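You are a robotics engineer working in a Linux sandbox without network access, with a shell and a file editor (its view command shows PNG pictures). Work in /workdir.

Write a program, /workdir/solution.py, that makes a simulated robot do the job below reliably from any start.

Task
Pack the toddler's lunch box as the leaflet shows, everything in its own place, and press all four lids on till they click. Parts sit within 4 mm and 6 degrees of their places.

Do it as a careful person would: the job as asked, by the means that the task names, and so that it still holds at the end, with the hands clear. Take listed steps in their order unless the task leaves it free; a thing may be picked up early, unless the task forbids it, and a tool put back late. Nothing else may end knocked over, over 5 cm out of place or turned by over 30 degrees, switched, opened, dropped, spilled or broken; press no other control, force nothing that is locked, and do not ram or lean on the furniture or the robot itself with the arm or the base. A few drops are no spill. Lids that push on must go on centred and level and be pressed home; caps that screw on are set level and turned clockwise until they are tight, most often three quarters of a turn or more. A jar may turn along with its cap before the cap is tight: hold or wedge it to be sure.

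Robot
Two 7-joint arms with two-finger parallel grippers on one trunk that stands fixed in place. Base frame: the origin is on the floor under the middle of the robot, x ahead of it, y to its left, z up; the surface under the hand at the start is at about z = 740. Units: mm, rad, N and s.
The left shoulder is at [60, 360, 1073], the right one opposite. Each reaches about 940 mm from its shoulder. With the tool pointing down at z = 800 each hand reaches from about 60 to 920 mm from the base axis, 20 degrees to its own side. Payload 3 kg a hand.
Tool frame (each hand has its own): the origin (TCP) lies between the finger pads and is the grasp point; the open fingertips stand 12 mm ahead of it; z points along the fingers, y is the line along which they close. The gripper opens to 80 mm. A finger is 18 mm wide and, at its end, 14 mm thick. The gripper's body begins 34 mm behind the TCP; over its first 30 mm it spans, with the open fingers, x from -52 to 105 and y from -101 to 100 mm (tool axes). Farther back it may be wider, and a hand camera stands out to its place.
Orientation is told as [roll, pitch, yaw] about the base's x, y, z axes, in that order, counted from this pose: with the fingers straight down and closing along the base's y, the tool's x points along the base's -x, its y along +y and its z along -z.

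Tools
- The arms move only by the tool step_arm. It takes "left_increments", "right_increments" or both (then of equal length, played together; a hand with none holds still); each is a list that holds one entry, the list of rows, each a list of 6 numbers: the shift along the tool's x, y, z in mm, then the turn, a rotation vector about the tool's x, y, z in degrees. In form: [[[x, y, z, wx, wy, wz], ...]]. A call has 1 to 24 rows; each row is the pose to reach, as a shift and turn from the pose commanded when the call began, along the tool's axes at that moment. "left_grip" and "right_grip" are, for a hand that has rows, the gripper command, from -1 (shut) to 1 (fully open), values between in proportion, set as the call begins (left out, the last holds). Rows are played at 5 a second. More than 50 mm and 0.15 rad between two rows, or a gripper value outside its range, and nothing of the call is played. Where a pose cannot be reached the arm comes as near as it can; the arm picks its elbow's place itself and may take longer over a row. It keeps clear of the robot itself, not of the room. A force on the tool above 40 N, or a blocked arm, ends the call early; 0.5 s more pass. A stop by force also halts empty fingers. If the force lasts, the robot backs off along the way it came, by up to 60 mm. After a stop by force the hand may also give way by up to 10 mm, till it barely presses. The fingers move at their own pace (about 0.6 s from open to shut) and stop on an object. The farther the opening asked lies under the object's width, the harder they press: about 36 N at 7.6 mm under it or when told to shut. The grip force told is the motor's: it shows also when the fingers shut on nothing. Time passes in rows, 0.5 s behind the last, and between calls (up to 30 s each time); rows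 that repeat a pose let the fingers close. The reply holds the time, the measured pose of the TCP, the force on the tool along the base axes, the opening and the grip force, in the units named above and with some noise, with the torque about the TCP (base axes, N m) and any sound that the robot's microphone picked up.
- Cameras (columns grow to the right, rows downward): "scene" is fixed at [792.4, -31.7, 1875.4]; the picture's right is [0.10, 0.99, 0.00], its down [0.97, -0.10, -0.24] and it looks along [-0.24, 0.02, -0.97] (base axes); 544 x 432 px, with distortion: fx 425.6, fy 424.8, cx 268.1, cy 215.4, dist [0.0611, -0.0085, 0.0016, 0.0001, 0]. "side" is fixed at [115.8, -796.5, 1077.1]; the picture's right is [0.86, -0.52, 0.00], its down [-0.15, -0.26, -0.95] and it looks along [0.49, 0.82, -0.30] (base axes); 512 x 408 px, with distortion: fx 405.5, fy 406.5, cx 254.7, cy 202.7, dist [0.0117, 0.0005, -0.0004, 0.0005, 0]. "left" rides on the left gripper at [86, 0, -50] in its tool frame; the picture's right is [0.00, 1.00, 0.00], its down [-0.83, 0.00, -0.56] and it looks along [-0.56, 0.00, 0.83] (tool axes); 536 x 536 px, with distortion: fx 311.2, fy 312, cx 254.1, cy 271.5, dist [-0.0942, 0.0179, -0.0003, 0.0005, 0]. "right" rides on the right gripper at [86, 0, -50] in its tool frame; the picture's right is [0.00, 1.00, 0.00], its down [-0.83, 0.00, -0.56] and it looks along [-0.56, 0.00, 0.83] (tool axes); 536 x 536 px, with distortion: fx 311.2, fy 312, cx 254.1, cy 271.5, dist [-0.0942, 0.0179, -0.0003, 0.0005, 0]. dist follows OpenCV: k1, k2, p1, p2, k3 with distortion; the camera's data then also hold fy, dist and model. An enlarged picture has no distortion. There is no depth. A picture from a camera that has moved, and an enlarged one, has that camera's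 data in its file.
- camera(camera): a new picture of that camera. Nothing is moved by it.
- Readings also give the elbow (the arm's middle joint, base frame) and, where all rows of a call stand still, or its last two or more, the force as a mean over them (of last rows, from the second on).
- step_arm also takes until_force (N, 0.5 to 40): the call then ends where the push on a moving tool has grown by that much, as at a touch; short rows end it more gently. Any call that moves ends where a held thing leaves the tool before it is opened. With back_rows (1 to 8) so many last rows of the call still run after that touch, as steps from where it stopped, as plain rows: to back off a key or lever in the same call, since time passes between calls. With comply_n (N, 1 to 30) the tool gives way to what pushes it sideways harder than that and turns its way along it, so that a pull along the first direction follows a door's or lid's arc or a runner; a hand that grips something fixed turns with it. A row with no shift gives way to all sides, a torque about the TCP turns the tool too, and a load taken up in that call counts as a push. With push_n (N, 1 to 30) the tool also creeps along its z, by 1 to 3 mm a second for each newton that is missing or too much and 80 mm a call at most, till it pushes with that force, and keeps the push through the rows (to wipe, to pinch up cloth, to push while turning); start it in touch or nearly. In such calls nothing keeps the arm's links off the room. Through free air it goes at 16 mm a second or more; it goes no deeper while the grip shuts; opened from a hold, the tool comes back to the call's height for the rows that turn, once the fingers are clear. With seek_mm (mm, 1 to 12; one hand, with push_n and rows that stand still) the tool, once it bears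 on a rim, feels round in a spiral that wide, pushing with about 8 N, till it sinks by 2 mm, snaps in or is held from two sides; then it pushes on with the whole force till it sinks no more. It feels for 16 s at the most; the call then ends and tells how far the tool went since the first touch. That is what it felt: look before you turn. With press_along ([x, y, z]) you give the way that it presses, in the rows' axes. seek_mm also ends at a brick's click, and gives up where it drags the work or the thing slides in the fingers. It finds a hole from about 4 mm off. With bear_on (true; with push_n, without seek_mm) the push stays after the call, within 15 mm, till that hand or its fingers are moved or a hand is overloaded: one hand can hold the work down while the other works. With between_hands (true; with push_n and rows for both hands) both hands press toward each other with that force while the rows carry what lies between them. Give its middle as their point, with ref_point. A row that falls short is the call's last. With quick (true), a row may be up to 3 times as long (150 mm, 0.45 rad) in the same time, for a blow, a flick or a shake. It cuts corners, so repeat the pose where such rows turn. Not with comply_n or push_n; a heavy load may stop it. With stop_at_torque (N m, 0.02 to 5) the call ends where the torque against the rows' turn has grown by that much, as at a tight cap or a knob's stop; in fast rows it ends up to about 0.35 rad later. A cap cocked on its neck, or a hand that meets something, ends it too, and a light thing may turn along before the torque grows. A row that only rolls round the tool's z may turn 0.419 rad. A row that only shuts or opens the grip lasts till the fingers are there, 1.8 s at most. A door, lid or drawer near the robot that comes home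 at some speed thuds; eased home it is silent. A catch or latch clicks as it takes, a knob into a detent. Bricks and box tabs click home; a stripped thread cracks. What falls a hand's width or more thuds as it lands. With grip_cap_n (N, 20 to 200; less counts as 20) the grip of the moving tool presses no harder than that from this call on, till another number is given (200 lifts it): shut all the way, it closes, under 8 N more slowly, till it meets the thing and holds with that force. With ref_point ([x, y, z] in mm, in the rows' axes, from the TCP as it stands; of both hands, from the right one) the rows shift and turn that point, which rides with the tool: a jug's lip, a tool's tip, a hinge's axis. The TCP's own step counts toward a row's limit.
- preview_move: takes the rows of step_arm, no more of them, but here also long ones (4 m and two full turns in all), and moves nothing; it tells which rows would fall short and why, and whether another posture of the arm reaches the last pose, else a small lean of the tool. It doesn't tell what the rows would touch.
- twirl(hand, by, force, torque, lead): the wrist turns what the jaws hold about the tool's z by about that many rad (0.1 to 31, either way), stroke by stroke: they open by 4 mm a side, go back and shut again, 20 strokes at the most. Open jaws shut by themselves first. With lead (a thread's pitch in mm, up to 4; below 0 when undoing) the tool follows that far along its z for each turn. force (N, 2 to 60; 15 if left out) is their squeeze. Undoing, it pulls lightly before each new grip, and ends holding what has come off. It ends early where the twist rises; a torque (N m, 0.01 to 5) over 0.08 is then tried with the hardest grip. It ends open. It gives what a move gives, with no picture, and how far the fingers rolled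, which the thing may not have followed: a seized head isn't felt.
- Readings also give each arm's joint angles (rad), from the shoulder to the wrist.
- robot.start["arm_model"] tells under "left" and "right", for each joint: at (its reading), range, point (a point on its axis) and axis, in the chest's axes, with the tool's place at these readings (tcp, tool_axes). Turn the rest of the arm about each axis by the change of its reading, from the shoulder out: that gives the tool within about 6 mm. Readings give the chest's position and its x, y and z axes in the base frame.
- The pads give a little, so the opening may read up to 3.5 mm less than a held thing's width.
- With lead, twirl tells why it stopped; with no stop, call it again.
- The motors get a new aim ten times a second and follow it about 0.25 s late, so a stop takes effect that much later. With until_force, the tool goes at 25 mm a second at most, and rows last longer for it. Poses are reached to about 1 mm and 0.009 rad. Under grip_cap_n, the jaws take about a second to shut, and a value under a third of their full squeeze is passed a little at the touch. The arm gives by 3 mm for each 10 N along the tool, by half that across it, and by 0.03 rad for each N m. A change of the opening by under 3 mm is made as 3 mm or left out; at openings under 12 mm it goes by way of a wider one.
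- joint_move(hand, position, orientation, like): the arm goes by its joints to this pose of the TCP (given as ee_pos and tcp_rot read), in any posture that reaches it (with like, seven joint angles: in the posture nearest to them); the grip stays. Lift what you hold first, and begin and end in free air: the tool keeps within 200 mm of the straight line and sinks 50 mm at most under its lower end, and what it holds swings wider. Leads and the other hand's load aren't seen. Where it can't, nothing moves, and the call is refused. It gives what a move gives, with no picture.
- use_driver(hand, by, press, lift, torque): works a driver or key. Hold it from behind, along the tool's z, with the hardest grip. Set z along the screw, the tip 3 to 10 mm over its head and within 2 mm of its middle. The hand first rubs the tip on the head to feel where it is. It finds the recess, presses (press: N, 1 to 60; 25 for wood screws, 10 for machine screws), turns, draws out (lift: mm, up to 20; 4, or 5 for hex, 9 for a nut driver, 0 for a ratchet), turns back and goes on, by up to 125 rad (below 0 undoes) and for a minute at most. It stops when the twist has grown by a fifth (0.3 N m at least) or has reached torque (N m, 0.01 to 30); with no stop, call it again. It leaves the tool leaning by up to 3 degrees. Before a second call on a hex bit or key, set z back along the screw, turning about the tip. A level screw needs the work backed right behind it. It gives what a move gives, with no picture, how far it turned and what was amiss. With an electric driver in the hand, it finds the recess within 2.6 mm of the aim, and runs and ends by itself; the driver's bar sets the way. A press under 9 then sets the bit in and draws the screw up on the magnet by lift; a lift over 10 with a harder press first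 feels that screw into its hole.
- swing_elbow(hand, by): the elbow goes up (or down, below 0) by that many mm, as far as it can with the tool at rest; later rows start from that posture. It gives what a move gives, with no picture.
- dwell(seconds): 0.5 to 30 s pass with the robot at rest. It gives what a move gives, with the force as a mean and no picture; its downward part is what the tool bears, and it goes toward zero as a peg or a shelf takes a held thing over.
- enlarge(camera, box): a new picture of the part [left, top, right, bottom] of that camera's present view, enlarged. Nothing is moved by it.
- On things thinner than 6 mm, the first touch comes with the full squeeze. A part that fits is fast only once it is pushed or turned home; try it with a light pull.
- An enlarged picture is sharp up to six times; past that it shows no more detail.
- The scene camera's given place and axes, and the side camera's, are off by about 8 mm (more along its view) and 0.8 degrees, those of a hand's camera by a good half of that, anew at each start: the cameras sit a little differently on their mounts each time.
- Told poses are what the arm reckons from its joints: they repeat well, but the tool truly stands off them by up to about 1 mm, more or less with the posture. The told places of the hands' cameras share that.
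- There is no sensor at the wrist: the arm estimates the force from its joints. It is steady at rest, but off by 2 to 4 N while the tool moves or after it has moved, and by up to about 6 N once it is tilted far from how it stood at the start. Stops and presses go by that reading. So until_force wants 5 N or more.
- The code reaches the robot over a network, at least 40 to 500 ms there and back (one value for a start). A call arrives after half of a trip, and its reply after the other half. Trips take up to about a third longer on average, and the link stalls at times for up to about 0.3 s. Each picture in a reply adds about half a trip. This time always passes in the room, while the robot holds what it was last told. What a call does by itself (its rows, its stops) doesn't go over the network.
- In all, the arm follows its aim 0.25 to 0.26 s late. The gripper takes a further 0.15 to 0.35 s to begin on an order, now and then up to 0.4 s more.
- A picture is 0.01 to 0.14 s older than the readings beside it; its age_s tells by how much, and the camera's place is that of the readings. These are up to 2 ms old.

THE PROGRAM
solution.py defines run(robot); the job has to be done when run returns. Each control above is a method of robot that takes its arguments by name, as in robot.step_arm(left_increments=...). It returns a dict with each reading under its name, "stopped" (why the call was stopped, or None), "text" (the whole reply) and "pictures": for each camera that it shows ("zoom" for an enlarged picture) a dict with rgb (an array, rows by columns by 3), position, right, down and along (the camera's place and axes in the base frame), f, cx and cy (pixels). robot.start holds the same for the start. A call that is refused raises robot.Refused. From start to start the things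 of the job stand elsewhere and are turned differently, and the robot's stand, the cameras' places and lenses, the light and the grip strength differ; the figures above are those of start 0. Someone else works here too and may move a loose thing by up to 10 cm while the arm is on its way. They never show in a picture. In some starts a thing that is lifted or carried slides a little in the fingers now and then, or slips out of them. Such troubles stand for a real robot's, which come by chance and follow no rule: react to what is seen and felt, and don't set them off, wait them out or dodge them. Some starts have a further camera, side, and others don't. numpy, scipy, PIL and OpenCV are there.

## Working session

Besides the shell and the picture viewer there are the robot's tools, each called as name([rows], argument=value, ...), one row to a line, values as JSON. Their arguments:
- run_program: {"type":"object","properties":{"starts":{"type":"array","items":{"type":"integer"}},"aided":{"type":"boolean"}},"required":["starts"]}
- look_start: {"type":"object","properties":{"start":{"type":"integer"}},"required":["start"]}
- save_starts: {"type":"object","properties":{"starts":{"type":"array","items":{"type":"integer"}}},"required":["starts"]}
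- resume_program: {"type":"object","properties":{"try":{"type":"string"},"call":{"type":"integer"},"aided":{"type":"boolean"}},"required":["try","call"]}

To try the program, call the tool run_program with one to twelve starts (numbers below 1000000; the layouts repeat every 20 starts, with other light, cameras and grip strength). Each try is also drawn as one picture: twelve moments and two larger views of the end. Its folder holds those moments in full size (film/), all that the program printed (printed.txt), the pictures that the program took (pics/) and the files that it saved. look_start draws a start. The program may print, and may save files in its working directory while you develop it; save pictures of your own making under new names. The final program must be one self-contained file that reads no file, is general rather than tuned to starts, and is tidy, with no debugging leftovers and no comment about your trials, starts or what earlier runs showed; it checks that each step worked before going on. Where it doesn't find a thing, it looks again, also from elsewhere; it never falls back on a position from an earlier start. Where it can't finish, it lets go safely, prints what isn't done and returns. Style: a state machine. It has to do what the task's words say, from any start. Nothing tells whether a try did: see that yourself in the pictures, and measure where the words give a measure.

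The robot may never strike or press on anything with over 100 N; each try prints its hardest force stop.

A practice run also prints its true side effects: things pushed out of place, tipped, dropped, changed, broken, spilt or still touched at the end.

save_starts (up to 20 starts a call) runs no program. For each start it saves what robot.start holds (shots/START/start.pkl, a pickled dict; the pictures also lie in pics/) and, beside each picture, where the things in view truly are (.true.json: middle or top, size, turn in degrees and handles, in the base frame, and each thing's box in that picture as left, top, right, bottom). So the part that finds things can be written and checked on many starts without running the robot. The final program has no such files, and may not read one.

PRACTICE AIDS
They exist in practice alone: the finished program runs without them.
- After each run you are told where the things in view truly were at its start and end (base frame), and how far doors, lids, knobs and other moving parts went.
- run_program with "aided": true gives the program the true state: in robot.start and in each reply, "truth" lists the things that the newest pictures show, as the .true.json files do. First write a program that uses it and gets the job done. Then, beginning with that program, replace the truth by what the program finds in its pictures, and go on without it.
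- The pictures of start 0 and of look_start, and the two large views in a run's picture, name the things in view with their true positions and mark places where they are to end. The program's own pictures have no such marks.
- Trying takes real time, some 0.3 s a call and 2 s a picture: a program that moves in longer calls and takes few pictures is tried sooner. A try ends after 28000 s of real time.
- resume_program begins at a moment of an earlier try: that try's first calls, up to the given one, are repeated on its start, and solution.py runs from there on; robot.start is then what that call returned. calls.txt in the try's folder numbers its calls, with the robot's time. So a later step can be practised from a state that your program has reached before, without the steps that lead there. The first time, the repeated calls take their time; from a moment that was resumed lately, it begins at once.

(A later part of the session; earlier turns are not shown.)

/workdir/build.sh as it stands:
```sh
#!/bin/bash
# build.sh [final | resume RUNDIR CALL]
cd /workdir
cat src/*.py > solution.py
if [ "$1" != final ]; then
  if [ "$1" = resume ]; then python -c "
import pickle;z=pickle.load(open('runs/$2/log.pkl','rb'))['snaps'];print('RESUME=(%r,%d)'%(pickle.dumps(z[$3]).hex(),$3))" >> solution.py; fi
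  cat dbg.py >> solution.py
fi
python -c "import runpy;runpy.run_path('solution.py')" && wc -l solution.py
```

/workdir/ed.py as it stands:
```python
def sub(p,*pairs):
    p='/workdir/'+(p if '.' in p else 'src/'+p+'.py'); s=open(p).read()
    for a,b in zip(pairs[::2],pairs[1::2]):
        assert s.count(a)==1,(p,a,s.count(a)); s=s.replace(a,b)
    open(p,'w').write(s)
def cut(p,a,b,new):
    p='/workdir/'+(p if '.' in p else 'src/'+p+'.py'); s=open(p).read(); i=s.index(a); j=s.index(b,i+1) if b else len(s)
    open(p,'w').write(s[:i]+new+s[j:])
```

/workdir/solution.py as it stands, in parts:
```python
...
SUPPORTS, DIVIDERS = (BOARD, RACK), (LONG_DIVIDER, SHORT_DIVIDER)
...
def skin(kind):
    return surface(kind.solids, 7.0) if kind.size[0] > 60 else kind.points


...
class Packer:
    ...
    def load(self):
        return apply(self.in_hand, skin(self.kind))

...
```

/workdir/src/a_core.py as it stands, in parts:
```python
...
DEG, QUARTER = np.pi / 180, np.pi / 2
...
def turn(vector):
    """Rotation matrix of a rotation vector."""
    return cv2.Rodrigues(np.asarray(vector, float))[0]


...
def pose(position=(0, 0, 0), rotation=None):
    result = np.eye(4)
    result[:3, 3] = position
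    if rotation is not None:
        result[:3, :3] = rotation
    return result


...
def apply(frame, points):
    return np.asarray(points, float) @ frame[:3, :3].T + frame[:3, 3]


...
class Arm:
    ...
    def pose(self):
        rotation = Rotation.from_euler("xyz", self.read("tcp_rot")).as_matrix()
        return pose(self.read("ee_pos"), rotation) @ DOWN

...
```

run_program(starts=[608,609,610,611,612,613], aided=true)

```text
start 608: the program ran to its end; ended at 682 s after 309 calls; force stops 0; side effects: none; picture: runs/080_start608/film.png
truly, at the start (base frame, mm): lunch box middle [524.0, 64.0, 768.0], turned -87.0 degrees; long divider middle [635.0, 296.0, 764.0], turned -89.0 degrees; short divider middle [563.0, 295.0, 764.0], turned -89.0 degrees; short divider middle [599.0, 296.0, 764.0], turned -89.0 degrees; purple snack pot middle [448.0, -260.0, 759.0], turned -93.0 degrees; green snack pot middle [450.0, -339.0, 759.0], turned -14.0 degrees; orange snack pot middle [462.0, -127.0, 759.0], turned -80.0 degrees; sandwich square middle [396.0, 476.0, 760.0], turned -170.0 degrees; rice cake middle [803.0, 373.0, 748.0], turned -135.0 degrees; sandwich square middle [426.0, 372.0, 761.0], turned -147.0 degrees; rice cake middle [583.0, 519.0, 748.0], turned -2.0 degrees; mini muffin middle [327.0, 277.0, 760.0], turned 101.0 degrees; ice pack middle [663.0, 54.0, 763.0], turned -103.0 degrees; chunky spoon middle [364.0, 117.0, 748.0], turned 88.0 degrees; chunky fork middle [317.0, -16.0, 748.0], turned -85.0 degrees; snack pot lid middle [346.0, -143.0, 745.0], turned -100.0 degrees
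truly, at the end (base frame, mm): lunch box middle [525.0, 63.0, 768.0], turned -87.0 degrees; long divider middle [506.0, 76.0, 762.0], turned -87.0 degrees; short divider middle [508.0, 42.0, 762.0], turned 3.0 degrees; short divider middle [505.0, 111.0, 762.0], turned 3.0 degrees; purple snack pot middle [448.0, -260.0, 759.0], turned -93.0 degrees; green snack pot middle [539.0, 79.0, 763.0], turned -4.0 degrees; orange snack pot middle [543.0, 10.0, 763.0], turned -71.0 degrees; sandwich square middle [396.0, 476.0, 760.0], turned -170.0 degrees; rice cake middle [803.0, 373.0, 748.0], turned -135.0 degrees; sandwich square middle [426.0, 372.0, 761.0], turned -147.0 degrees; rice cake middle [583.0, 519.0, 748.0], turned -2.0 degrees; mini muffin middle [327.0, 277.0, 760.0], turned 101.0 degrees; ice pack middle [663.0, 54.0, 763.0], turned -103.0 degrees; chunky spoon middle [364.0, 117.0, 748.0], turned 88.0 degrees; chunky fork middle [317.0, -16.0, 748.0], turned -85.0 degrees; snack pot lid middle [346.0, -143.0, 745.0], turned -100.0 degrees

start 609: the program ran to its end; ended at 475 s after 235 calls; force stops 0; side effects: none; picture: runs/080_start609/film.png
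truly, at the start (base frame, mm): lunch box middle [594.0, -94.0, 768.0], turned -87.0 degrees; long divider middle [765.0, 179.0, 764.0], turned -66.0 degrees; short divider middle [700.0, 150.0, 764.0], turned -66.0 degrees; short divider middle [732.0, 165.0, 764.0], turned -66.0 degrees; purple snack pot middle [601.0, -426.0, 759.0], turned -51.0 degrees; green snack pot middle [505.0, -567.0, 759.0], turned -164.0 degrees; orange snack pot middle [611.0, -272.0, 759.0], turned 31.0 degrees; sandwich square middle [441.0, 289.0, 758.0], turned -142.0 degrees; rice cake middle [432.0, 193.0, 754.0], turned 151.0 degrees; sandwich square middle [670.0, 349.0, 751.0], turned 34.0 degrees; rice cake middle [570.0, 179.0, 758.0], turned -96.0 degrees; mini muffin middle [469.0, 74.0, 770.0], turned 76.0 degrees; ice pack middle [757.0, -166.0, 763.0], turned 145.0 degrees; chunky spoon middle [440.0, -28.0, 748.0], turned -93.0 degrees; chunky fork middle [465.0, -178.0, 748.0], turned -91.0 degrees; snack pot lid middle [481.0, -296.0, 745.0], turned -76.0 degrees
truly, at the end (base frame, mm): lunch box middle [597.0, -94.0, 768.0], turned -87.0 degrees; long divider middle [578.0, -80.0, 762.0], turned -87.0 degrees; short divider middle [579.0, -115.0, 762.0], turned -177.0 degrees; short divider middle [576.0, -46.0, 762.0], turned 3.0 degrees; purple snack pot middle [601.0, -426.0, 759.0], turned -51.0 degrees; green snack pot middle [612.0, -80.0, 763.0], turned 14.0 degrees; orange snack pot middle [615.0, -148.0, 763.0], turned 52.0 degrees; sandwich square middle [441.0, 289.0, 758.0], turned -142.0 degrees; rice cake middle [432.0, 193.0, 754.0], turned 151.0 degrees; sandwich square middle [670.0, 349.0, 751.0], turned 34.0 degrees; rice cake middle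 [570.0, 179.0, 758.0], turned -96.0 degrees; mini muffin middle [469.0, 74.0, 770.0], turned 76.0 degrees; ice pack middle [757.0, -166.0, 763.0], turned 145.0 degrees; chunky spoon middle [440.0, -28.0, 748.0], turned -93.0 degrees; chunky fork middle [466.0, -185.0, 748.0], turned -87.0 degrees; snack pot lid middle [481.0, -296.0, 745.0], turned -76.0 degrees

start 610: the program ran to its end; ended at 506 s after 243 calls; force stops 0; side effects: none; picture: runs/080_start610/film.png
truly, at the start (base frame, mm): lunch box middle [695.0, -100.0, 768.0], turned -90.0 degrees; long divider middle [845.0, 200.0, 764.0], turned -84.0 degrees; short divider middle [773.0, 192.0, 764.0], turned -84.0 degrees; short divider middle [809.0, 196.0, 764.0], turned -84.0 degrees; purple snack pot middle [559.0, -361.0, 759.0], turned -166.0 degrees; green snack pot middle [653.0, -383.0, 759.0], turned 29.0 degrees; orange snack pot middle [572.0, -456.0, 759.0], turned 105.0 degrees; sandwich square middle [873.0, 17.0, 751.0], turned 150.0 degrees; rice cake middle [622.0, 298.0, 758.0], turned 161.0 degrees; sandwich square middle [665.0, 416.0, 751.0], turned 3.0 degrees; rice cake middle [625.0, 125.0, 758.0], turned 107.0 degrees; mini muffin middle [865.0, 364.0, 760.0], turned -106.0 degrees; ice pack middle [871.0, -143.0, 763.0], turned -83.0 degrees; chunky spoon middle [541.0, -37.0, 748.0], turned 83.0 degrees; chunky fork middle [546.0, -176.0, 748.0], turned -96.0 degrees; snack pot lid middle [540.0, -275.0, 745.0], turned -88.0 degrees
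truly, at the end (base frame, mm): lunch box middle [742.0, -101.0, 768.0], turned -90.0 degrees; long divider middle [724.0, -87.0, 762.0], turned -90.0 degrees; short divider middle [725.0, -121.0, 762.0], turned 0.0 degrees; short divider middle [724.0, -52.0, 762.0], turned 0.0 degrees; purple snack pot middle [559.0, -361.0, 759.0], turned -166.0 degrees; green snack pot middle [758.0, -87.0, 763.0], turned 71.0 degrees; orange snack pot middle [758.0, -155.0, 763.0], turned 45.0 degrees; sandwich square middle [873.0, 17.0, 751.0], turned 150.0 degrees; rice cake middle [622.0, 298.0, 758.0], turned 161.0 degrees; sandwich square middle [665.0, 416.0, 751.0], turned 3.0 degrees; rice cake middle [625.0, 125.0, 758.0], turned 107.0 degrees; mini muffin middle [865.0, 364.0, 760.0], turned -106.0 degrees; ice pack middle [871.0, -143.0, 763.0], turned -83.0 degrees; chunky spoon middle [541.0, -37.0, 748.0], turned 83.0 degrees; chunky fork middle [546.0, -176.0, 748.0], turned -96.0 degrees; snack pot lid middle [540.0, -275.0, 745.0], turned -88.0 degrees

start 611: the program ran to its end; ended at 634 s after 260 calls; force stops 0; side effects: none; picture: runs/080_start611/film.png
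truly, at the start (base frame, mm): lunch box middle [649.0, -92.0, 768.0], turned -90.0 degrees; long divider middle [827.0, 202.0, 764.0], turned -91.0 degrees; short divider middle [755.0, 203.0, 764.0], turned -91.0 degrees; short divider middle [791.0, 202.0, 764.0], turned -91.0 degrees; purple snack pot middle [546.0, -547.0, 759.0], turned 98.0 degrees; green snack pot middle [703.0, -273.0, 759.0], turned -24.0 degrees; orange snack pot middle [583.0, -262.0, 759.0], turned 112.0 degrees; sandwich square middle [484.0, 309.0, 757.0], turned -53.0 degrees; rice cake middle [492.0, 189.0, 756.0], turned -142.0 degrees; sandwich square middle [617.0, 384.0, 751.0], turned -129.0 degrees; rice cake middle [507.0, 108.0, 758.0], turned -90.0 degrees; mini muffin middle [648.0, 209.0, 770.0], turned -148.0 degrees; ice pack middle [821.0, -122.0, 763.0], turned -111.0 degrees; chunky spoon middle [481.0, -62.0, 748.0], turned 65.0 degrees; chunky fork middle [499.0, -217.0, 748.0], turned -95.0 degrees; snack pot lid middle [673.0, -444.0, 745.0], turned 169.0 degrees
truly, at the end (base frame, mm): lunch box middle [652.0, -94.0, 768.0], turned -90.0 degrees; long divider middle [634.0, -79.0, 762.0], turned -90.0 degrees; short divider middle [634.0, -113.0, 762.0], turned 0.0 degrees; short divider middle [635.0, -45.0, 762.0], turned 0.0 degrees; purple snack pot middle [546.0, -547.0, 759.0], turned 98.0 degrees; green snack pot middle [667.0, -80.0, 763.0], turned 2.0 degrees; orange snack pot middle [667.0, -148.0, 763.0], turned -29.0 degrees; sandwich square middle [484.0, 309.0, 757.0], turned -53.0 degrees; rice cake middle [492.0, 189.0, 756.0], turned -142.0 degrees; sandwich square middle [617.0, 384.0, 751.0], turned -129.0 degrees; rice cake middle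 [507.0, 108.0, 758.0], turned -90.0 degrees; mini muffin middle [648.0, 209.0, 770.0], turned -148.0 degrees; ice pack middle [821.0, -122.0, 763.0], turned -111.0 degrees; chunky spoon middle [481.0, -62.0, 748.0], turned 65.0 degrees; chunky fork middle [499.0, -217.0, 748.0], turned -95.0 degrees; snack pot lid middle [673.0, -444.0, 745.0], turned 169.0 degrees

start 612: the program ran to its end; ended at 577 s after 282 calls; force stops 0; side effects: none; picture: runs/080_start612/film.png
truly, at the start (base frame, mm): lunch box middle [619.0, 64.0, 768.0], turned -88.0 degrees; long divider middle [747.0, 359.0, 764.0], turned -81.0 degrees; short divider middle [676.0, 348.0, 764.0], turned -81.0 degrees; short divider middle [711.0, 354.0, 764.0], turned -81.0 degrees; purple snack pot middle [668.0, -231.0, 759.0], turned 160.0 degrees; green snack pot middle [441.0, -222.0, 759.0], turned 115.0 degrees; orange snack pot middle [780.0, -98.0, 759.0], turned -44.0 degrees; sandwich square middle [428.0, 156.0, 751.0], turned 104.0 degrees; rice cake middle [415.0, 394.0, 748.0], turned -171.0 degrees; sandwich square middle [581.0, 488.0, 758.0], turned -39.0 degrees; rice cake middle [468.0, 309.0, 758.0], turned -48.0 degrees; mini muffin middle [792.0, 125.0, 760.0], turned -173.0 degrees; ice pack middle [735.0, 50.0, 763.0], turned -90.0 degrees; chunky spoon middle [453.0, 79.0, 748.0], turned -11.0 degrees; chunky fork middle [491.0, -11.0, 748.0], turned -91.0 degrees; snack pot lid middle [463.0, -111.0, 745.0], turned -90.0 degrees
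truly, at the end (base frame, mm): lunch box middle [620.0, 65.0, 768.0], turned -88.0 degrees; long divider middle [601.0, 78.0, 762.0], turned -88.0 degrees; short divider middle [603.0, 45.0, 762.0], turned 2.0 degrees; short divider middle [600.0, 113.0, 762.0], turned 2.0 degrees; purple snack pot middle [668.0, -231.0, 759.0], turned 160.0 degrees; green snack pot middle [634.0, 80.0, 763.0], turned 145.0 degrees; orange snack pot middle [637.0, 11.0, 763.0], turned 28.0 degrees; sandwich square middle [428.0, 156.0, 751.0], turned 104.0 degrees; rice cake middle [415.0, 394.0, 748.0], turned -171.0 degrees; sandwich square middle [581.0, 488.0, 758.0], turned -39.0 degrees; rice cake middle [468.0, 309.0, 758.0], turned -48.0 degrees; mini muffin middle [792.0, 125.0, 760.0], turned -173.0 degrees; ice pack middle [735.0, 50.0, 763.0], turned -90.0 degrees; chunky spoon middle [453.0, 79.0, 748.0], turned -11.0 degrees; chunky fork middle [491.0, -11.0, 748.0], turned -91.0 degrees; snack pot lid middle [463.0, -111.0, 745.0], turned -90.0 degrees

start 613: the program ran to its end; ended at 638 s after 270 calls; force stops 0; side effects: none; picture: runs/080_start613/film.png
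truly, at the start (base frame, mm): lunch box middle [652.0, -42.0, 768.0], turned 96.0 degrees; long divider middle [796.0, 240.0, 764.0], turned -90.0 degrees; short divider middle [724.0, 240.0, 764.0], turned -90.0 degrees; short divider middle [760.0, 240.0, 764.0], turned -90.0 degrees; purple snack pot middle [649.0, -536.0, 759.0], turned -51.0 degrees; green snack pot middle [634.0, -435.0, 759.0], turned -86.0 degrees; orange snack pot middle [593.0, -220.0, 759.0], turned -71.0 degrees; sandwich square middle [464.0, 144.0, 751.0], turned 123.0 degrees; rice cake middle [474.0, 271.0, 748.0], turned -57.0 degrees; sandwich square middle [575.0, 365.0, 759.0], turned 22.0 degrees; rice cake middle [667.0, 467.0, 748.0], turned -82.0 degrees; mini muffin middle [866.0, 206.0, 760.0], turned 31.0 degrees; ice pack middle [851.0, 9.0, 763.0], turned 88.0 degrees; chunky spoon middle [495.0, -1.0, 748.0], turned -94.0 degrees; chunky fork middle [486.0, -129.0, 748.0], turned -146.0 degrees; snack pot lid middle [589.0, -320.0, 745.0], turned 0.0 degrees
truly, at the end (base frame, mm): lunch box middle [567.0, -204.0, 768.0], turned 80.0 degrees; long divider middle [582.0, -221.0, 762.0], turned -100.0 degrees; short divider middle [589.0, -187.0, 762.0], turned -10.0 degrees; short divider middle [576.0, -255.0, 762.0], turned -10.0 degrees; purple snack pot middle [649.0, -536.0, 759.0], turned -51.0 degrees; green snack pot middle [549.0, -216.0, 763.0], turned 126.0 degrees; orange snack pot middle [562.0, -147.0, 763.0], turned -5.0 degrees; sandwich square middle [464.0, 144.0, 751.0], turned 123.0 degrees; rice cake middle [474.0, 271.0, 748.0], turned -57.0 degrees; sandwich square middle [575.0, 365.0, 759.0], turned 22.0 degrees; rice cake middle [667.0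, 467.0, 748.0], turned -82.0 degrees; mini muffin middle [866.0, 206.0, 760.0], turned 31.0 degrees; ice pack middle [851.0, 9.0, 763.0], turned 88.0 degrees; chunky spoon middle [495.0, -1.0, 748.0], turned -94.0 degrees; chunky fork middle [454.0, -141.0, 748.0], turned -134.0 degrees; snack pot lid middle [601.0, -365.0, 745.0], turned 18.0 degrees
```

```bash
cd /workdir && for s in 608 609 610 611 612 613; do echo == $s; grep -v "^    \(calib\|follow\|load_in\|measure\|relocate\|close_in\|grasp\|lower\| #\)" runs/080_start$s/dbg.txt | sed -n '/FIND orange/,$p' | grep -v "^RECOVER\|^FIND" | uniq | head -26 | cut -c1-170; done
```

```text
== 608
  LAYING at [524.2 -90.5 740. ] fall 41.87891751119787
orange pot: emulated toppling
  SEEK [(array([525. , -91.5, 762.6]), 's0.78', True, 'err[ 0.   0.5 -1.4] y0.0 t87/87')] find
  DRAWN CLEAR
  plan left c119 at[ 451.3 -123.2  762.5] pick t15 c28 o59 l1.9 g(7,p72) place z794 fall0 VIA [460.  280.  749.9] 
orange pot: it is no longer where it was
  SEEK [(array([ 447.1, -110. ,  763.1]), 's0.86', True, 'err[-0.9  1.  -0.9] y0.0 t87/87')] find
  DRAWN CLEAR
  plan right c137 at[ 434.7 -124.3  763. ] pick t1 c18 o59 l0.0 g(-8,p88) place z772 fall0 VIA [ 440. -160.  740.] 
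  plan right c95 at[ 440.1 -159.8  763.3] pick t23 c7 o69 l0.0 g(-7,p64) place z785 fall0 VIA [ 440. -160.  740.] 
  plan right c10 at[ 441.4 -161.3  765. ] pick t0 c0 o69 l0.0 g(0,p0) place z793 fall10  
    CHECK off[0.1 0.2 0. ] TRUE-err[ 0.3 -0.6  0. ] y0.0 t0/0
  LAYING at [406.6  -1.5 740. ] fall 41.87891751119787
green pot: emulated toppling
  SEEK [(array([406.5,  -2.2, 762.4]), 's0.81', True, 'err[-0.5  0.8 -1.6] y0.0 t87/87')] find
  DRAWN CLEAR
  plan right c109 at[368.3  10.6 762.4] pick t34 c32 o64 l2.5 g(-6,p56) place z782 fall0 VIA [380.   0. 740.] 
green pot: it is no longer where it was
  SEEK [(array([389.3,   4.5, 761.7]), 's0.82', True, 'err[-0.7  1.5 -2.3] y0.0 t87/87')] find
  DRAWN CLEAR
  plan right c102 at[370.7  11.7 761.6] pick t34 c26 o64 l0.4 g(-6,p56) place z782 fall0 VIA [380.   0. 740.] 
  plan right c119 at[379.7   7.9 761.7] pick t27 c31 o64 l2.7 g(-7,p64) place z785 fall0 VIA [ 440. -160.  740.] 
  plan right c10 at[ 441.3 -161.2  765. ] pick t0 c0 o69 l0.0 g(0,p0) place z793 fall10  
    CHECK off[-0.1  0.1  0. ] TRUE-err[ 0.7 -0.7  0. ] y0.0 t0/0
The lunch box is packed and shut.
END #309 t682 cpu70
== 609
  LAYING at [477.8 -97.4 740. ] fall 41.87891751119787
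orange pot: it is not under the hand
  plan right c10 at[ 610.7 -274.2  759. ] pick t0 c0 o69 l0.0 g(0,p0) place z793 fall10  
  plan right c10 at[ 579.7 -348.2  758.5] pick t0 c0 o69 l0.0 g(0,p0) place z793 fall10  
orange pot: it did not come up with the hand
  SEEK [(array([ 588.1, -355.2,  759. ]), 's0.88', np.False_, 'err[-0.9 -2.2 -0. ] y0.0 t0/0')] find
  plan right c10 at[ 588.1 -355.2  759. ] pick t0 c0 o69 l0.0 g(0,p0) place z793 fall10  
orange pot: emulated toppling
  SEEK [(array([ 609.3, -146.8,  763. ]), 's0.60', True, 'err[-5.7  1.2  0. ] y0.0 t0/0')] check
    CHECK off[0.5 0.1 0. ] TRUE-err[-0.7  0.4  0. ] y0.0 t0/0
  LAYING at [475.4 -86.1 740. ] fall 41.87891751119787
green pot: emulated toppling
  SEEK [(array([473.2, -91. , 762. ]), 's0.71', True, 'err[-0.8 -1.  -2. ] y0.0 t88/87')] find
  DRAWN CLEAR
  plan left c107 at[ 444.9 -114.2  761.9] pick t35 c33 o64 l2.5 g(-6,p56) place z792 fall0 VIA [520.  240.  750.2] 
  plan left c10 at[519.8 241.2 771. ] pick t0 c0 o69 l0.0 g(0,p0) place z793 fall10  
    CHECK off[-0.3 -3.   0. ] TRUE-err[-0.3  3.3  0. ] y0.0 t0/0
  NUDGE check
    CHECK off[ 0.3 -1.   0. ] TRUE-err[-0.3  1.3  0. ] y0.0 t0/0
The lunch box is packed and shut.
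END #235 t475 cpu49
== 610
  LAYING at [575.2 -98.4 740. ] fall 41.87891751119787
orange pot: emulated toppling
  SEEK [(array([576.5, -99. , 762.7]), 's0.72', True, 'err[-0.5 -1.  -1.3] y0.0 t88/87')] find
  DRAWN BOX True
  plan left c105 at[576.5 -99.  762.7] pick t16 c13 o69 l2.6 g(7,p72) place z784 fall0 VIA [600.  20. 740.] 
  plan right c11 at[598.9  19.1 764.5] pick t0 c0 o69 l0.0 g(0,p0) place z793 fall10  
    CHECK off[0.4 0.7 0. ] TRUE-err[-0.5 -0.5  0. ] y0.0 t0/0
  LAYING at [619.1 -98.3 740. ] fall 41.87891751119787
green pot: emulated toppling
  SEEK [(array([620.3, -98. , 762.8]), 's0.79', True, 'err[-0.7 -0.  -1.2] y0.0 t87/87')] find
  DRAWN CLEAR
  plan right c109 at[597.4 -67.9 762.8] pick t34 c35 o64 l3.7 g(-6,p56) place z782 fall0 VIA [ 620. -460.  740.] 
  plan right c116 at[596.2 -67.4 762.8] pick t27 c28 o64 l2.0 g(-7,p64) place z785 fall0 VIA [ 620. -460.  740.] 
  plan right c10 at[ 619.2 -460.6  765.4] pick t0 c0 o69 l0.0 g(0,p0) place z793 fall10  
    CHECK off[ 0.2 -0.3  0. ] TRUE-err[-0.5  0.5  0. ] y0.0 t0/0
The lunch box is packed and shut.
END #243 t506 cpu47
== 611
  LAYING at [ 534.8 -111.2  740. ] fall 41.87891751119787
orange pot: emulated toppling
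  SEEK [(array([ 536. , -111.8,  762.9]), 's0.67', True, 'err[ 1.   0.2 -1.1] y0.0 t86/87')] find
  DRAWN BOX True
  DRAWN CLEAR
  plan right c97 at[ 482.3 -138.9  762.8] pick t48 c40 o64 l3.8 g(-5,p40) place z779 fall0 VIA [ 560. -260.  740.] 
orange pot: it is no longer where it was
  SEEK [(array([ 497.3, -139.4,  763.1]), 's0.79', True, 'err[ 0.3 -0.4 -0.9] y0.0 t86/87')] find
  plan left c99 at[ 497.3 -139.4  763.1] pick t14 c8 o69 l1.0 g(7,p72) place z794 fall0 VIA [600.  120.  749.8] 
  plan right c11 at[600.3 118.  774.7] pick t0 c0 o69 l0.0 g(0,p0) place z793 fall10  
    CHECK off[0.3 0.2 0. ] TRUE-err[ 0.5 -0.5  0. ] y0.0 t0/0
  LAYING at [ 536.3 -160.3  740. ] fall 41.87891751119787
green pot: emulated toppling
  SEEK [(array([ 536.3, -160.4,  762.7]), 's0.75', True, 'err[ 1.3  0.6 -1.3] y0.0 t87/87')] find
  DRAWN CLEAR
  plan right c102 at[ 531.  -258.7  762.7] pick t15 c11 o69 l1.8 g(-7,p72) place z785 fall1 VIA [ 660. -300.  740.] 
  plan right c10 at[ 659.6 -301.8  765.9] pick t0 c0 o69 l0.0 g(0,p0) place z793 fall10  
    CHECK off[ 0.1 -0.1  0. ] TRUE-err[0.5 0.5 0. ] y0.0 t0/0
The lunch box is packed and shut.
END #260 t634 cpu55
== 612
  LAYING at [557.1 -92.1 740. ] fall 41.87891751119787
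orange pot: emulated toppling
  SEEK [(array([557.1, -92.7, 762.1]), 's0.75', True, 'err[-0.9 -0.7 -1.9] y0.0 t88/87')] find
  DRAWN CLEAR
  plan left c88 at[519.7 -98.4 762.1] pick t32 c13 o69 l0.0 g(6,p56) place z782 fall0 VIA [ 540. -140.  740.] 
  plan right c10 at[ 539.9 -141.2  761.8] pick t0 c0 o69 l0.0 g(0,p0) place z793 fall10  
    CHECK off[ 0.4 -0.4  0. ] TRUE-err[0.4 0.1 0. ] y0.0 t0/0
  LAYING at [571.4 -84.7 740. ] fall 41.87891751119787
green pot: emulated toppling
  SEEK [(array([571.7, -85.1, 762.8]), 's0.75', True, 'err[-0.3 -0.1 -1.2] y0.0 t86/87')] find
  DRAWN CLEAR
  plan right c107 at[ 555.8 -122.4  762.8] pick t14 c17 o64 l1.4 g(7,p72) place z784 fall0 VIA [ 540. -220.  740.] 
green pot: it is no longer where it was
  SEEK [(array([ 556.8, -103.5,  762.5]), 's0.91', True, 'err[-0.2  0.5 -1.5] y0.0 t86/87')] find
  DRAWN CLEAR
  plan right c149 at[ 573.2 -109.8  762.5] pick t16 c29 o64 l3.0 g(-7,p80) place z773 fall0 VIA [ 540. -220.  740.] 
  plan right c83 at[ 540.1 -219.4  763.5] pick t30 c9 o69 l0.0 g(-6,p56) place z782 fall0 VIA [ 600. -320.  740.] 
  plan right c10 at[ 599.9 -321.1  762.9] pick t0 c0 o69 l0.0 g(0,p0) place z793 fall10  
    CHECK off[-0.1 -0.5  0. ] TRUE-err[1. 0. 0.] y0.0 t0/0
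The lunch box is packed and shut.
END #282 t577 cpu56
== 613
  plan right c34 at[ 593.4 -219.3  758.8] pick t0 c24 o59 l2.7 g(0,p0) place z793 fall10  
orange pot: it is no longer where it was
  SEEK [(array([ 552.6, -347.2,  758.9]), 's0.51', np.False_, 'err[ 0.6 -0.2 -0.1] y0.0 t0/0')] find
  plan right c11 at[ 552.6 -347.2  758.9] pick t0 c1 o69 l0.0 g(0,p0) place z793 fall10  
    review box lid v162 s0.09 n63 d[-0.6  0.  -0. ] a8.5 
    CHECK off[-0.3 -4.3  0. ] TRUE-err[-0.8 -3.6  0. ] y0.0 t0/0
  NUDGE check
    CHECK off[-0.3 -0.9  0. ] TRUE-err[-0.8 -0.6  0. ] y0.0 t0/0
  LAYING at [ 694.6 -164.5  740. ] fall 41.87891751119787
    review pot lid v187 s0.14 n74 d[2.4 1.3 0. ] a27.7 
green pot: emulated toppling
  SEEK [(array([ 696. , -163.9,  763.1]), 's0.84', True, 'err[ 1.   1.1 -0.9] y0.0 t86/87')] find
  DRAWN CLEAR
  plan right c100 at[ 728.9 -186.8  763.1] pick t14 c8 o69 l1.0 g(-7,p72) place z785 fall1 VIA [720. -20. 740.] 
green pot: it is no longer where it was
  SEEK [(array([ 709.3, -183.8,  763.1]), 's0.87', True, 'err[ 0.3  0.2 -0.9] y0.0 t86/87')] find
  plan right c149 at[ 709.3 -183.8  763.1] pick t15 c29 o64 l3.4 g(-8,p88) place z772 fall0 VIA [640.   0. 740.] 
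  plan right c151 at[ 708.4 -183.4  763.3] pick t16 c42 o64 l4.8 g(7,p80) place z780 fall0 VIA [760.  40. 740.] 
  plan right c25 at[759.1  41.  762.1] pick t8 c3 o69 l0.0 g(-1,p8) place z794 fall11  
    CHECK off[-0.3  0.8  0. ] TRUE-err[0.2 0.4 0. ] y0.0 t0/0
The lunch box is packed and shut.
END #270 t638 cpu57
```

```bash
cd /workdir && sed -n '1,/FIND orange/p' runs/080_start613/dbg.txt | cut -c1-190
```

```text
    calibrate lunch box v17 s0.96 n1064 d[0. 0. 0.] a0.0 err[-0.3  1.4 -0.6] y0.4 t0/0
    calibrate lunch box v32 s0.99 n1274 d[0. 0. 0.] a0.0 err[ 0.6  0.2 -0.6] y0.3 t0/0
 mounts [array([-2.5, -1.4, -4. , -0.1,  0.1,  0.1]), array([ -1.4,   0. , -11.3,  -0.2,   0.4,  -0.5])] missing {}
FIND long divider #32 t73 cpu29 j3 0.0 0.6
  plan left c1 at[796.3 241.4 764.2] pick t0 c1 o23 l0.0 g(0,p0) place z774 fall0  
    relocate long divider v35 s0.99 n92 d[-0.6  0.6 -0.1] a0.0 err[-0.3  1.9  0. ] y0.1 t0/0
    close_in long divider v37 s1.00 n90 d[-0.   0.1  0.1] a0.3 err[-0.3  2.1  0.1] y0.1 t0/0
    grasp #40 w3.4/33.8
    load_in_hand long divider v43 s0.81 n64 d[-0.3  0.4  0.2] a0.3 err[-0.7  2.1  2.8] y0.1 t0/0
    load_in_hand long divider v43 s0.80 n66 d[-0.3  0.4  1.9] a1.6 err[-0.7  2.1  1.5] y0.1 t2/0
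    follow_box lunch box v43 s1.00 n115 d[-0.8  0.8 -0.1] a0.0 err[-0.2  1.1 -0.7] y0.3 t0/0
     #47 l [672.2 -54.1 777.9] F[1.6 0.7 2.4] w3.4/33.6 row 5 (left hand): the force on the tool changed by as much as w 
    lower #47 d[ 0.6 -0.3  3.4] w3.4/33.6
     #52 l [677.9 -52.9 792. ] F[-0.2 -1.6  1.7] w0.0/24.7 row 10 (left hand): the force on the tool changed by as much as  
    follow_box lunch box v55 s1.00 n138 d[ 0.6 -0.9 -0.1] a0.1 err[-0.6  1.2 -0.8] y0.4 t0/0
    measure long divider v55 s0.98 n105 d[ 0.2 -0.2  0. ] a0.4 err[-0.8  1.6  0. ] y0.2 t0/0
    CHECK off[-0.1  0.2  0. ] TRUE-err[-0.6  0.5  0. ] y0.0 t0/0
FIND short divider #55 t152 cpu31 j3 0.2 0.3
  plan left c2 at[724.3 241.7 764.1] pick t0 c1 o23 l0.0 g(-19,p0) place z774 fall0  
    relocate short divider v57 s1.00 n54 d[-0.6  0.1 -0.1] a0.2 err[-0.3  1.8 -0. ] y-0.1 t0/0
    close_in short divider v59 s1.00 n53 d[-0.1  0.   0. ] a0.1 err[-0.4  1.8  0. ] y-0.1 t0/0
    grasp #62 w3.6/33.9
    load_in_hand short divider v65 s0.97 n61 d[0.3 1.6 0.2] a0.2 err[-0.5  1.4 -0.2] y0.4 t0/0
    follow_box lunch box v65 s1.00 n165 d[ 0.1  0.1 -0.1] a0.1 err[-0.4  1.3 -0.7] y0.5 t0/0
    lower #69 d[ 0.2 -1.   0.2] w3.6/34.0
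     #74 l [669.6 -25.9 792.2] F[ 0.1 -1.3  1.8] w0.0/26.2 row 9 (left hand): the force on the tool changed by as much as w 
    follow_box lunch box v77 s1.00 n136 d[ 0.3 -0.7 -0.1] a0.0 err[-0.1  1.6 -0.7] y-0.5 t0/0
    measure short divider v77 s1.00 n66 d[-0.2 -0.3  0. ] a0.1 err[-1.6  1.2  0. ] y-0.4 t0/0
    CHECK off[0.2 0.3 0. ] TRUE-err[-1.6  0.   0. ] y0.0 t0/0
FIND short divider #77 t200 cpu32 j3 0.1 0.2
  plan left c3 at[760.3 241.9 764.2] pick t0 c1 o23 l0.0 g(-19,p0) place z774 fall0  
    relocate short divider v79 s0.98 n54 d[-0.6 -0.2 -0.2] a0.3 err[-0.2  1.6  0. ] y-0.1 t0/0
    close_in short divider v81 s1.00 n81 d[-0.2  0.1  0.1] a0.1 err[-0.5  1.8  0.1] y-0.0 t0/0
    grasp #84 w3.6/34.5
    load_in_hand short divider v87 s0.57 n42 d[0.  1.2 0.1] a0.1 err[22.1  3.9 34.8] y-0.7 t0/63
    load_in_hand short divider v87 s0.73 n54 d[0.5 1.6 8.4] a0.9 err[22.6  4.2 40. ] y-0.3 t1/63
    follow_box lunch box v87 s0.03 n154 d[ 0.4  0.1 -0. ] a0.2 err[ 86.3 160.8  -0.7] y16.7 t0/0
    follow_box lunch box v87 s0.03 n154 d[ 1.1  0.5 -0. ] a0.4 err[ 87.  161.1  -0.7] y16.9 t0/0
short divider: its place is out of reach
RECOVER short divider #89 t227 cpu34 j3 0.1 0.2
    load_in_hand short divider v91 s0.58 n45 d[-0.1  1.3  0.1] a0.2 err[21.9  3.7 35. ] y-0.3 t0/63
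    load_in_hand short divider v91 s0.61 n49 d[-0.5  1.3  7.8] a4.1 err[21.6  3.8 39.7] y0.1 t4/63
    load_in_hand short divider v91 s0.57 n50 d[-0.8  1.3  9.2] a5.9 err[21.2  3.7 36.1] y0.1 t5/63
    load_in_hand short divider v91 s0.49 n60 d[0.5 1.2 9.4] a0.8 err[19.3  3.3 36. ] y0.1 t14/63
    load_in_hand short divider v91 s0.69 n42 d[0.6 1.6 9.5] a1.9 err[24.8  4.3 45.3] y-0.3 t16/63
    load_in_hand short divider v91 s0.90 n52 d[-1.7  0.8  1.4] a4.4 err[12.2  2.3 24.4] y0.1 t34/63
    follow_box lunch box v91 s0.98 n57 d[-1.1 -0.2 -0.1] a0.2 err[-0.9  1.  -0.7] y-0.4 t0/0
short divider: its place is out of reach
RECOVER short divider #91 t232 cpu34 j3 0.1 0.2
    load_in_hand short divider v94 s0.55 n42 d[-0.   1.2  0.1] a0.2 err[22.8  3.9 34.4] y-0.2 t0/63
    load_in_hand short divider v94 s0.65 n46 d[0.3 1.5 6.7] a2.1 err[23.1  4.3 37.9] y0.2 t2/63
    load_in_hand short divider v94 s0.62 n41 d[0.7 1.6 9.9] a1.7 err[23.5  4.3 36.2] y0.1 t2/63
    load_in_hand short divider v94 s0.53 n58 d[ 1.   1.2 10.1] a0.5 err[20.5  3.5 36.1] y0.0 t14/63
    load_in_hand short divider v94 s0.64 n44 d[-0.4  1.6  5.5] a3.1 err[24.6  4.6 40.7] y0.1 t11/63
    load_in_hand short divider v94 s0.90 n52 d[-1.7  0.8  1.3] a4.4 err[12.9  2.5 23.7] y0.0 t34/63
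    follow_box lunch box v94 s0.97 n66 d[0.2 0.1 0. ] a0.1 err[-0.7  1.1 -0.6] y-0.3 t0/0
short divider: its place is out of reach
RECOVER short divider #94 t237 cpu35 j3 0.1 0.2
    load_in_hand short divider v97 s0.55 n42 d[-0.2  1.1  0.1] a0.1 err[-1.6  0.9 41.7] y0.3 t34/29
    load_in_hand short divider v97 s0.62 n44 d[-0.1  1.4  7.3] a1.1 err[-1.5  1.3 45.9] y0.4 t35/29
    load_in_hand short divider v97 s0.61 n46 d[ 0.1  1.5 10.8] a1.2 err[-1.3  1.3 44.5] y0.6 t34/29
    load_in_hand short divider v97 s0.66 n50 d[-0.8  1.   6.3] a6.2 err[-2.6  0.8 38.6] y0.5 t14/29
    load_in_hand short divider v97 s0.68 n42 d[-0.1  1.6  7.6] a1.2 err[-2.4  1.5 50.5] y0.2 t48/29
    load_in_hand short divider v100 s0.59 n41 d[0.4 1.1 0.2] a0.2 err[29.9  0.8 28.4] y-6.2 t14/77
    load_in_hand short divider v100 s0.70 n45 d[1.2 1.3 7.4] a2.3 err[30.8  1.1 32.7] y-5.6 t12/77
    load_in_hand short divider v103 s0.55 n42 d[0.  1.1 0.1] a0.2 err[22.   0.9 34.9] y-0.1 t0/63
    load_in_hand short divider v103 s0.64 n46 d[-0.8  1.2  7.9] a5.4 err[21.2  1.  39.7] y0.2 t6/63
    load_in_hand short divider v103 s0.62 n47 d[-0.5  1.2 11. ] a6.6 err[21.5  1.  37.8] y0.3 t7/63
    load_in_hand short divider v103 s0.56 n58 d[0.4 1.1 8.7] a0.7 err[19.   0.9 35.3] y0.3 t14/63
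    load_in_hand short divider v103 s0.68 n46 d[-0.1  1.7  6.1] a2.9 err[24.1  1.5 41.8] y0.4 t11/63
     #106 l [680.4  18.6 849.6] F[ 1.3 -1.6  1.2] w3.4/34.4 row 3 (left hand): the force on the tool changed by as much as w 
    lower #106 d[-0.   0.3 83.1] w3.4/34.4
short divider: it did not come up with the hand
RECOVER short divider #114 t275 cpu36 j3 0.0 0.2
  SEEK [(array([607.4,  24.3, 758.1]), 's0.87', np.False_, 'err[-0.6  1.3  0.1] y-0.2 t0/0'), (array([ 587.3, -185.7,  762. ]), 's0.96', True, 'err[-1.7  0.3 -0. ] y-0.3 t0/0')] find
FIND short divider #124 t294 cpu38 j3 0.4 0.2
  plan right c5 at[607.4  24.3 758.1] pick t0 c2 o23 l0.0 g(-42,p0) place z774 fall0  
    relocate short divider v128 s0.85 n81 d[ 1.1 -0.6 -0.1] a0.0 err[0.4 0.8 0. ] y-0.2 t0/0
    close_in short divider v130 s0.92 n71 d[-0. -0.  0.] a0.1 err[0.4 0.7 0.1] y-0.1 t0/0
    grasp #133 w3.6/33.8
    load_in_hand short divider v136 s0.91 n29 d[0.3 1.1 0.1] a0.1 err[0.7 0.8 0.5] y-0.4 t0/0
    follow_box lunch box v136 s0.75 n163 d[ 1.4 -0.7 -0.2] a0.1 err[ 0.7  0.3 -0.8] y-0.3 t0/0
    lower #140 d[ 0.4 -0.4  0.3] w3.6/34.8
     #145 r [ 576.2 -260.2  792.3] F[1.2 0.3 1.1] w0.0/26.8 row 9 (right hand): the force on the tool changed by as much as  
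    follow_box lunch box v148 s0.99 n133 d[-0.2 -1.   0.1] a0.2 err[ 0.5  0.3 -0.6] y-0.1 t0/0
    measure short divider v148 s1.00 n66 d[-0.5  0.4  0. ] a0.3 err[0.2 0.3 0. ] y-0.3 t0/0
    CHECK off[ 0.5 -0.3  0. ] TRUE-err[ 0.2 -0.4  0. ] y0.0 t0/0
FIND orange pot #148 t352 cpu40 j3 0.1 0.7
```

View /workdir/runs/080_start613/film.png

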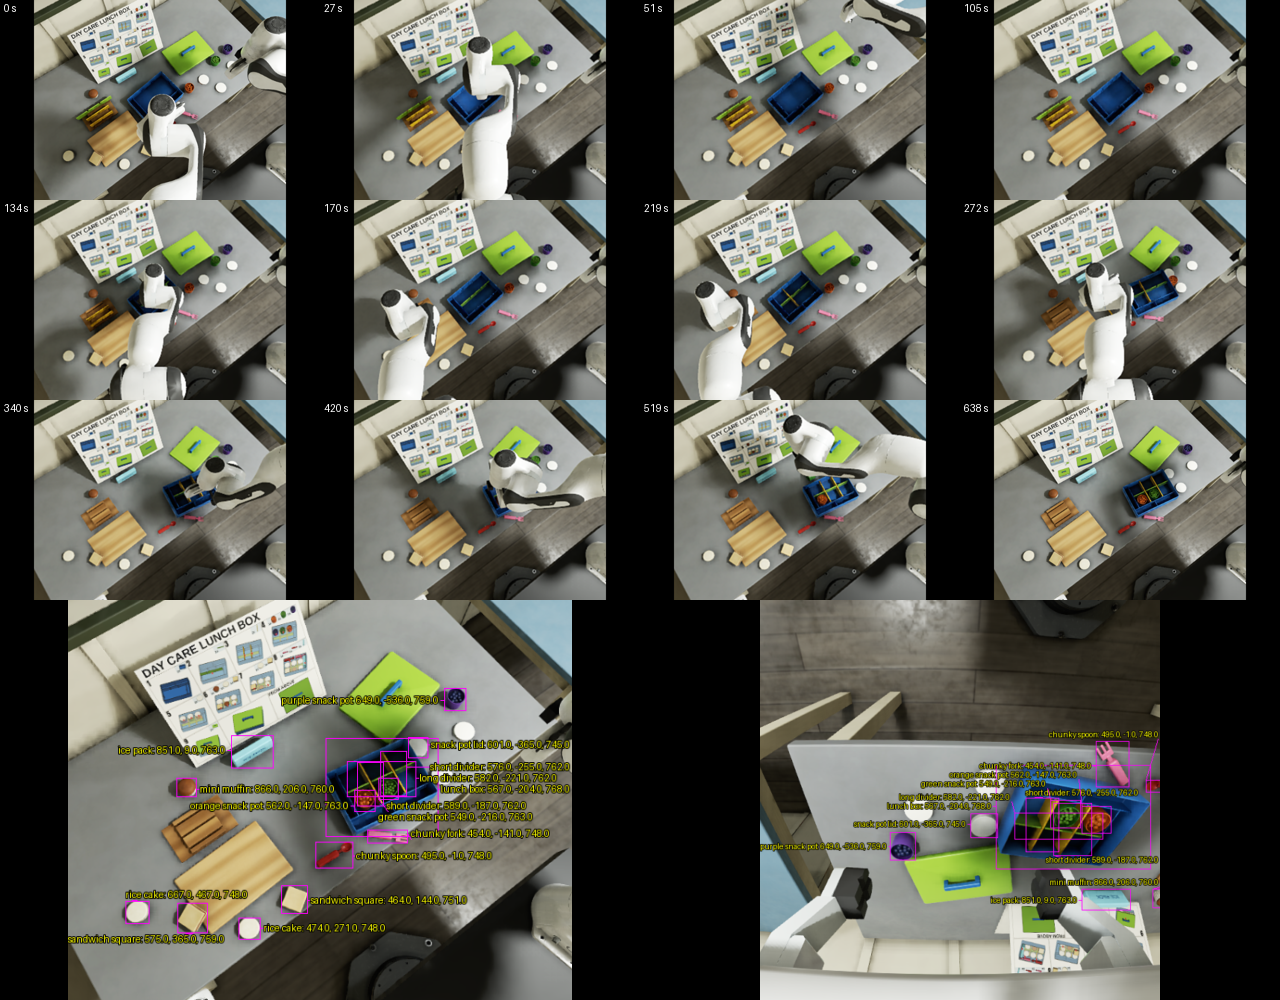

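```bash
cd /workdir && cat > /tmp/e.py <<'E'
from ed import sub
sub('g_packer','''    def load(self):
        return apply(self.in_hand, skin(self.kind))
''','''    def load(self):
        """The points of the held part in the tool frame; a divider gets room to swing between the pads."""
        swings = (0, -20, 20) if self.kind in DIVIDERS else (0,)
        return np.vstack([apply(pose(rotation=turn((0, swing * DEG, 0))) @ self.in_hand, skin(self.kind)) for swing in swings])
''')
E
python /tmp/e.py; ./build.sh final; awk 'length>130{print FILENAME": "FNR": "length}' solution.py; python -m pyflakes solution.py 2>&1 | head; cat src/a_core.py
```

```text
2293 solution.py
python3.13: No module named pyflakes
"""Packs a toddler's lunch box as its leaflet shows, with two arms and their hand cameras.

The program is a state machine (class Packer). It calibrates both hand cameras on the box,
surveys the table, and takes each part through find, plan, grasp, carry, set, press and check.
Poses are 4 x 4 matrices in the base frame; lengths are in mm, angles in rad, forces in N.
"""
from contextlib import suppress
from copy import copy
from dataclasses import dataclass, field, replace
from functools import cached_property, lru_cache
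from itertools import product

import cv2
import numpy as np
from scipy.spatial import ConvexHull
from scipy.spatial.transform import Rotation

TABLE = 740.0
DEG, QUARTER = np.pi / 180, np.pi / 2
UP = np.array([0.0, 0.0, 1.0])


# ----------------------------------------------------------------------------- geometry

def turn(vector):
    """Rotation matrix of a rotation vector."""
    return cv2.Rodrigues(np.asarray(vector, float))[0]


def turn_vector(matrix):
    return Rotation.from_matrix(matrix).as_rotvec()


def pose(position=(0, 0, 0), rotation=None):
    result = np.eye(4)
    result[:3, 3] = position
    if rotation is not None:
        result[:3, :3] = rotation
    return result


def level(x, y, z, yaw=0.0):
    return pose((x, y, z), turn((0, 0, yaw)))


def inverse(frame):
    return pose(-frame[:3, :3].T @ frame[:3, 3], frame[:3, :3].T)


def apply(frame, points):
    return np.asarray(points, float) @ frame[:3, :3].T + frame[:3, 3]


def shifted(frame, shift):
    return pose(frame[:3, 3] + shift, frame[:3, :3])


def raised_to(frame, height):
    return shifted(frame, UP * (height - frame[2, 3]))


def unit(vector):
    return vector / (np.linalg.norm(vector, axis=-1, keepdims=True) + 1e-12)


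def wrap(angle, period=2 * np.pi):
    return (angle + period / 2) % period - period / 2


def lean_of(axis):
    """The horizontal rotation vector that takes the vertical to this axis."""
    across = np.array([-axis[1], axis[0], 0.0])
    return unit(across) * np.arctan2(np.linalg.norm(across), axis[2])


def tilt_of(frame):
    return np.arccos(np.clip(frame[2, 2], -1, 1))


def yaw_of(frame):
    upright = turn(-lean_of(frame[:3, 2])) @ frame[:3, :3]
    return np.arctan2(upright[1, 0], upright[0, 0])


def gap(first, second):
    """Horizontal distance between two poses."""
    return np.linalg.norm(first[:2, 3] - second[:2, 3])


def angle_between(first, second):
    return np.arccos(np.clip((np.trace(first[:3, :3].T @ second[:3, :3]) - 1) / 2, -1, 1))


def disc(radius):
    return cv2.getStructuringElement(cv2.MORPH_ELLIPSE, (2 * radius + 1,) * 2)


DOWN = pose(rotation=np.diag([-1.0, 1.0, -1.0]))


def tool(position, yaw, lean=(0, 0, 0)):
    """Tool pose with the fingers down, turned by yaw and then leant by a rotation vector."""
    return pose(position, turn(lean) @ turn((0, 0, yaw))) @ DOWN


# ----------------------------------------------------------------------------- arms

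STILL = [0.0] * 6
FINGERTIP = 12.0            # ahead of the TCP
OUT_OF_REACH = "out of reach"


class Fault(Exception):
    """A step did not work; the state machine decides what follows."""


class Arm:
    """One arm: what it can reach, its straight moves and its gripper."""

    HAND, WRIST, UPPER_ARM, FOREARM = 207.0, 88.0, 327.0, 393.0
    SPAN, FOLDED = 715.0, 228.0     # the most and the least from shoulder to wrist
    ELBOW_ROOM = 290.0              # kept from the other hand's home

    def __init__(self, robot, name, readings):
        self.robot, self.name, self.readings = robot, name, readings
        self.side = 1 if name == "left" else -1
        self.shoulder = np.array([60.0, 360.0 * self.side, 1073.0])
        self.home = tool((380, 440 * self.side, 1060), 0)
        self.mount, self.balance = np.zeros(6), np.ones(3)      # its camera's pose error and colour cast
        self.handicap = 0.0                                     # added to the cost of its plans
        self.clicked = False

    def read(self, key):
        return self.readings[f"{self.name}_{key}"]

    @property
    def pose(self):
        rotation = Rotation.from_euler("xyz", self.read("tcp_rot")).as_matrix()
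        return pose(self.read("ee_pos"), rotation) @ DOWN

    @property
    def opening(self):
        return self.read("grip_width")

    @property
    def wound(self):
        """How far the upper arm has crept round its own axis."""
        return abs(self.read("joint angles")[2])

    def bearing(self, position):
        offset = position - self.shoulder
        return np.arctan2(offset[1], offset[0])

    def twist(self, frame):
        """The hand's turn from the middle of the last joint's range."""
        return wrap(yaw_of(frame @ DOWN) - self.bearing(frame[:3, 3]) + self.side * 45 * DEG)

    def reserve(self, frame):
        """How much farther the arm could stretch at this pose."""
        axis = frame[:3, 2]
        offset = frame[:3, 3] - self.HAND * axis - self.shoulder
        along = offset @ axis
        across = np.sqrt(max(offset @ offset - along ** 2, 0))
        return self.SPAN - np.hypot(along, across - self.WRIST)

    def wrist_bend(self, frame):
        """About how far the hand is bent in from the line of the forearm."""
        offset = frame[:3, 3] - self.HAND * frame[:3, 2] - self.shoulder
        outward = unit(offset * (1, 1, 0))
        across, rise = offset @ outward - self.WRIST, offset[2]
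        span = np.hypot(across, rise)
        opening = np.arccos(np.clip((self.FOREARM ** 2 + span ** 2 - self.UPPER_ARM ** 2) / (2 * self.FOREARM * span), -1, 1))
        return 78 * DEG + np.arctan2(rise, across) - opening - np.arcsin(frame[:3, 2] @ outward)

    def cramped(self, frame):
        """Whether the elbow would fold too far at this pose or straight above it."""
        nearest = raised_to(frame, max(frame[2, 3], self.shoulder[2] + self.HAND * frame[2, 2]))
        return self.reserve(nearest) > self.SPAN - self.FOLDED

    def reaches(self, frame):
        return (self.reserve(frame) > 0 and not self.cramped(frame) and abs(self.twist(frame)) < 157 * DEG
                and self.wrist_bend(frame) > -22 * DEG
                and np.linalg.norm(frame[:2, 3] * (1, -1) - self.home[:2, 3]) > self.ELBOW_ROOM)

    def within_reach(self, frame):
        """The pose, moved towards the shoulder or away from it as far as need be."""
        inward = unit((self.shoulder - frame[:3, 3]) * (1, 1, 0)) * (-1 if self.cramped(frame) else 1)
        nearer = (shifted(frame, distance * inward) for distance in range(0, 300, 10))
        return next((near for near in nearer if self.reaches(near) and self.reserve(near) > 12), frame)

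    def line(self, start, end, step):
        """Poses from start to end, turning the way that the last joint allows."""
        ends = []
        for frame in (start, end):
            yaw = self.twist(frame) + self.bearing(frame[:3, 3]) - self.side * 45 * DEG
            ends.append(np.r_[frame[:3, 3], yaw, lean_of(-frame[:3, 2])])
        change = ends[1] - ends[0]
        angle = abs(change[3]) + np.linalg.norm(change[4:])
        count = int(np.ceil(max(np.linalg.norm(change[:3]) / step, angle / 0.135, 1)))
        values = ends[0] + np.arange(1, count + 1)[:, None] / count * change
        return [tool(value[:3], value[3], value[4:]) for value in values]

    def rows(self, frames):
        steps = inverse(self.pose) @ np.array(frames)
        return [[*map(float, step[:3, 3]), *map(float, turn_vector(step[:3, :3]) / DEG)] for step in steps]

    def call(self, rows, opening=None, **options):
        if opening is not None:
            options[f"{self.name}_grip"] = float(np.clip(opening / 40 - 1, -1, 1))
        reply = self.robot.step_arm(**{f"{self.name}_increments": [rows]}, **options)
        self.readings.update(reply)
        self.clicked |= "snap" in reply["text"].partition("heard")[2]
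        return reply

    def move(self, *goals, step=45.0, **options):
        """Goes through the goals in straight lines; returns why it stopped early, or None."""
        frames, start = [], self.pose
        for goal in goals:
            frames += self.line(start, goal, step)
            start = goal
        frames.append(start)
        for first in range(0, len(frames), 24):
            reply = self.call(self.rows(frames[first:first + 24]), **options)
            if reply["stopped"]:
                return reply["stopped"]
            if OUT_OF_REACH in reply["text"] and np.linalg.norm(
                    self.pose[:3, 3] - frames[first:first + 24][-1][:3, 3]) > 3:
                return OUT_OF_REACH
        return None

    def grip(self, opening, settle=False):
        """Drives the jaws to this opening with the arm at rest; on soft food they take a while to settle."""
        if self.call([STILL] * 3, opening)["stopped"] or settle:
            for _ in range(5):
                before = self.opening
                if not self.call([STILL] * 3)["stopped"] and abs(self.opening - before) < 0.5:
                    break

    def holds(self, soft=False):
        """Whether the jaws press on something. The press on soft food is faint, so it is felt several times."""
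        for _ in range(4):
            if self.read("grip_force") > (0.5 if soft else 5) and self.opening > 1.5:
                return True
            self.readings.update(self.robot.dwell(seconds=0.5))
        return False

    def unwind(self):
        """Brings the joints back to their plain posture, with the hand at home."""
        plain = [0.25 * self.side, -0.7, 0.0, 2.73, 0.0, 1.1, 0.25 * self.side]
        with suppress(self.robot.Refused):
            self.readings.update(self.robot.joint_move(
                hand=self.name, position=self.home[:3, 3].tolist(), orientation=[0.0, 0.0, 0.0], like=plain))
```

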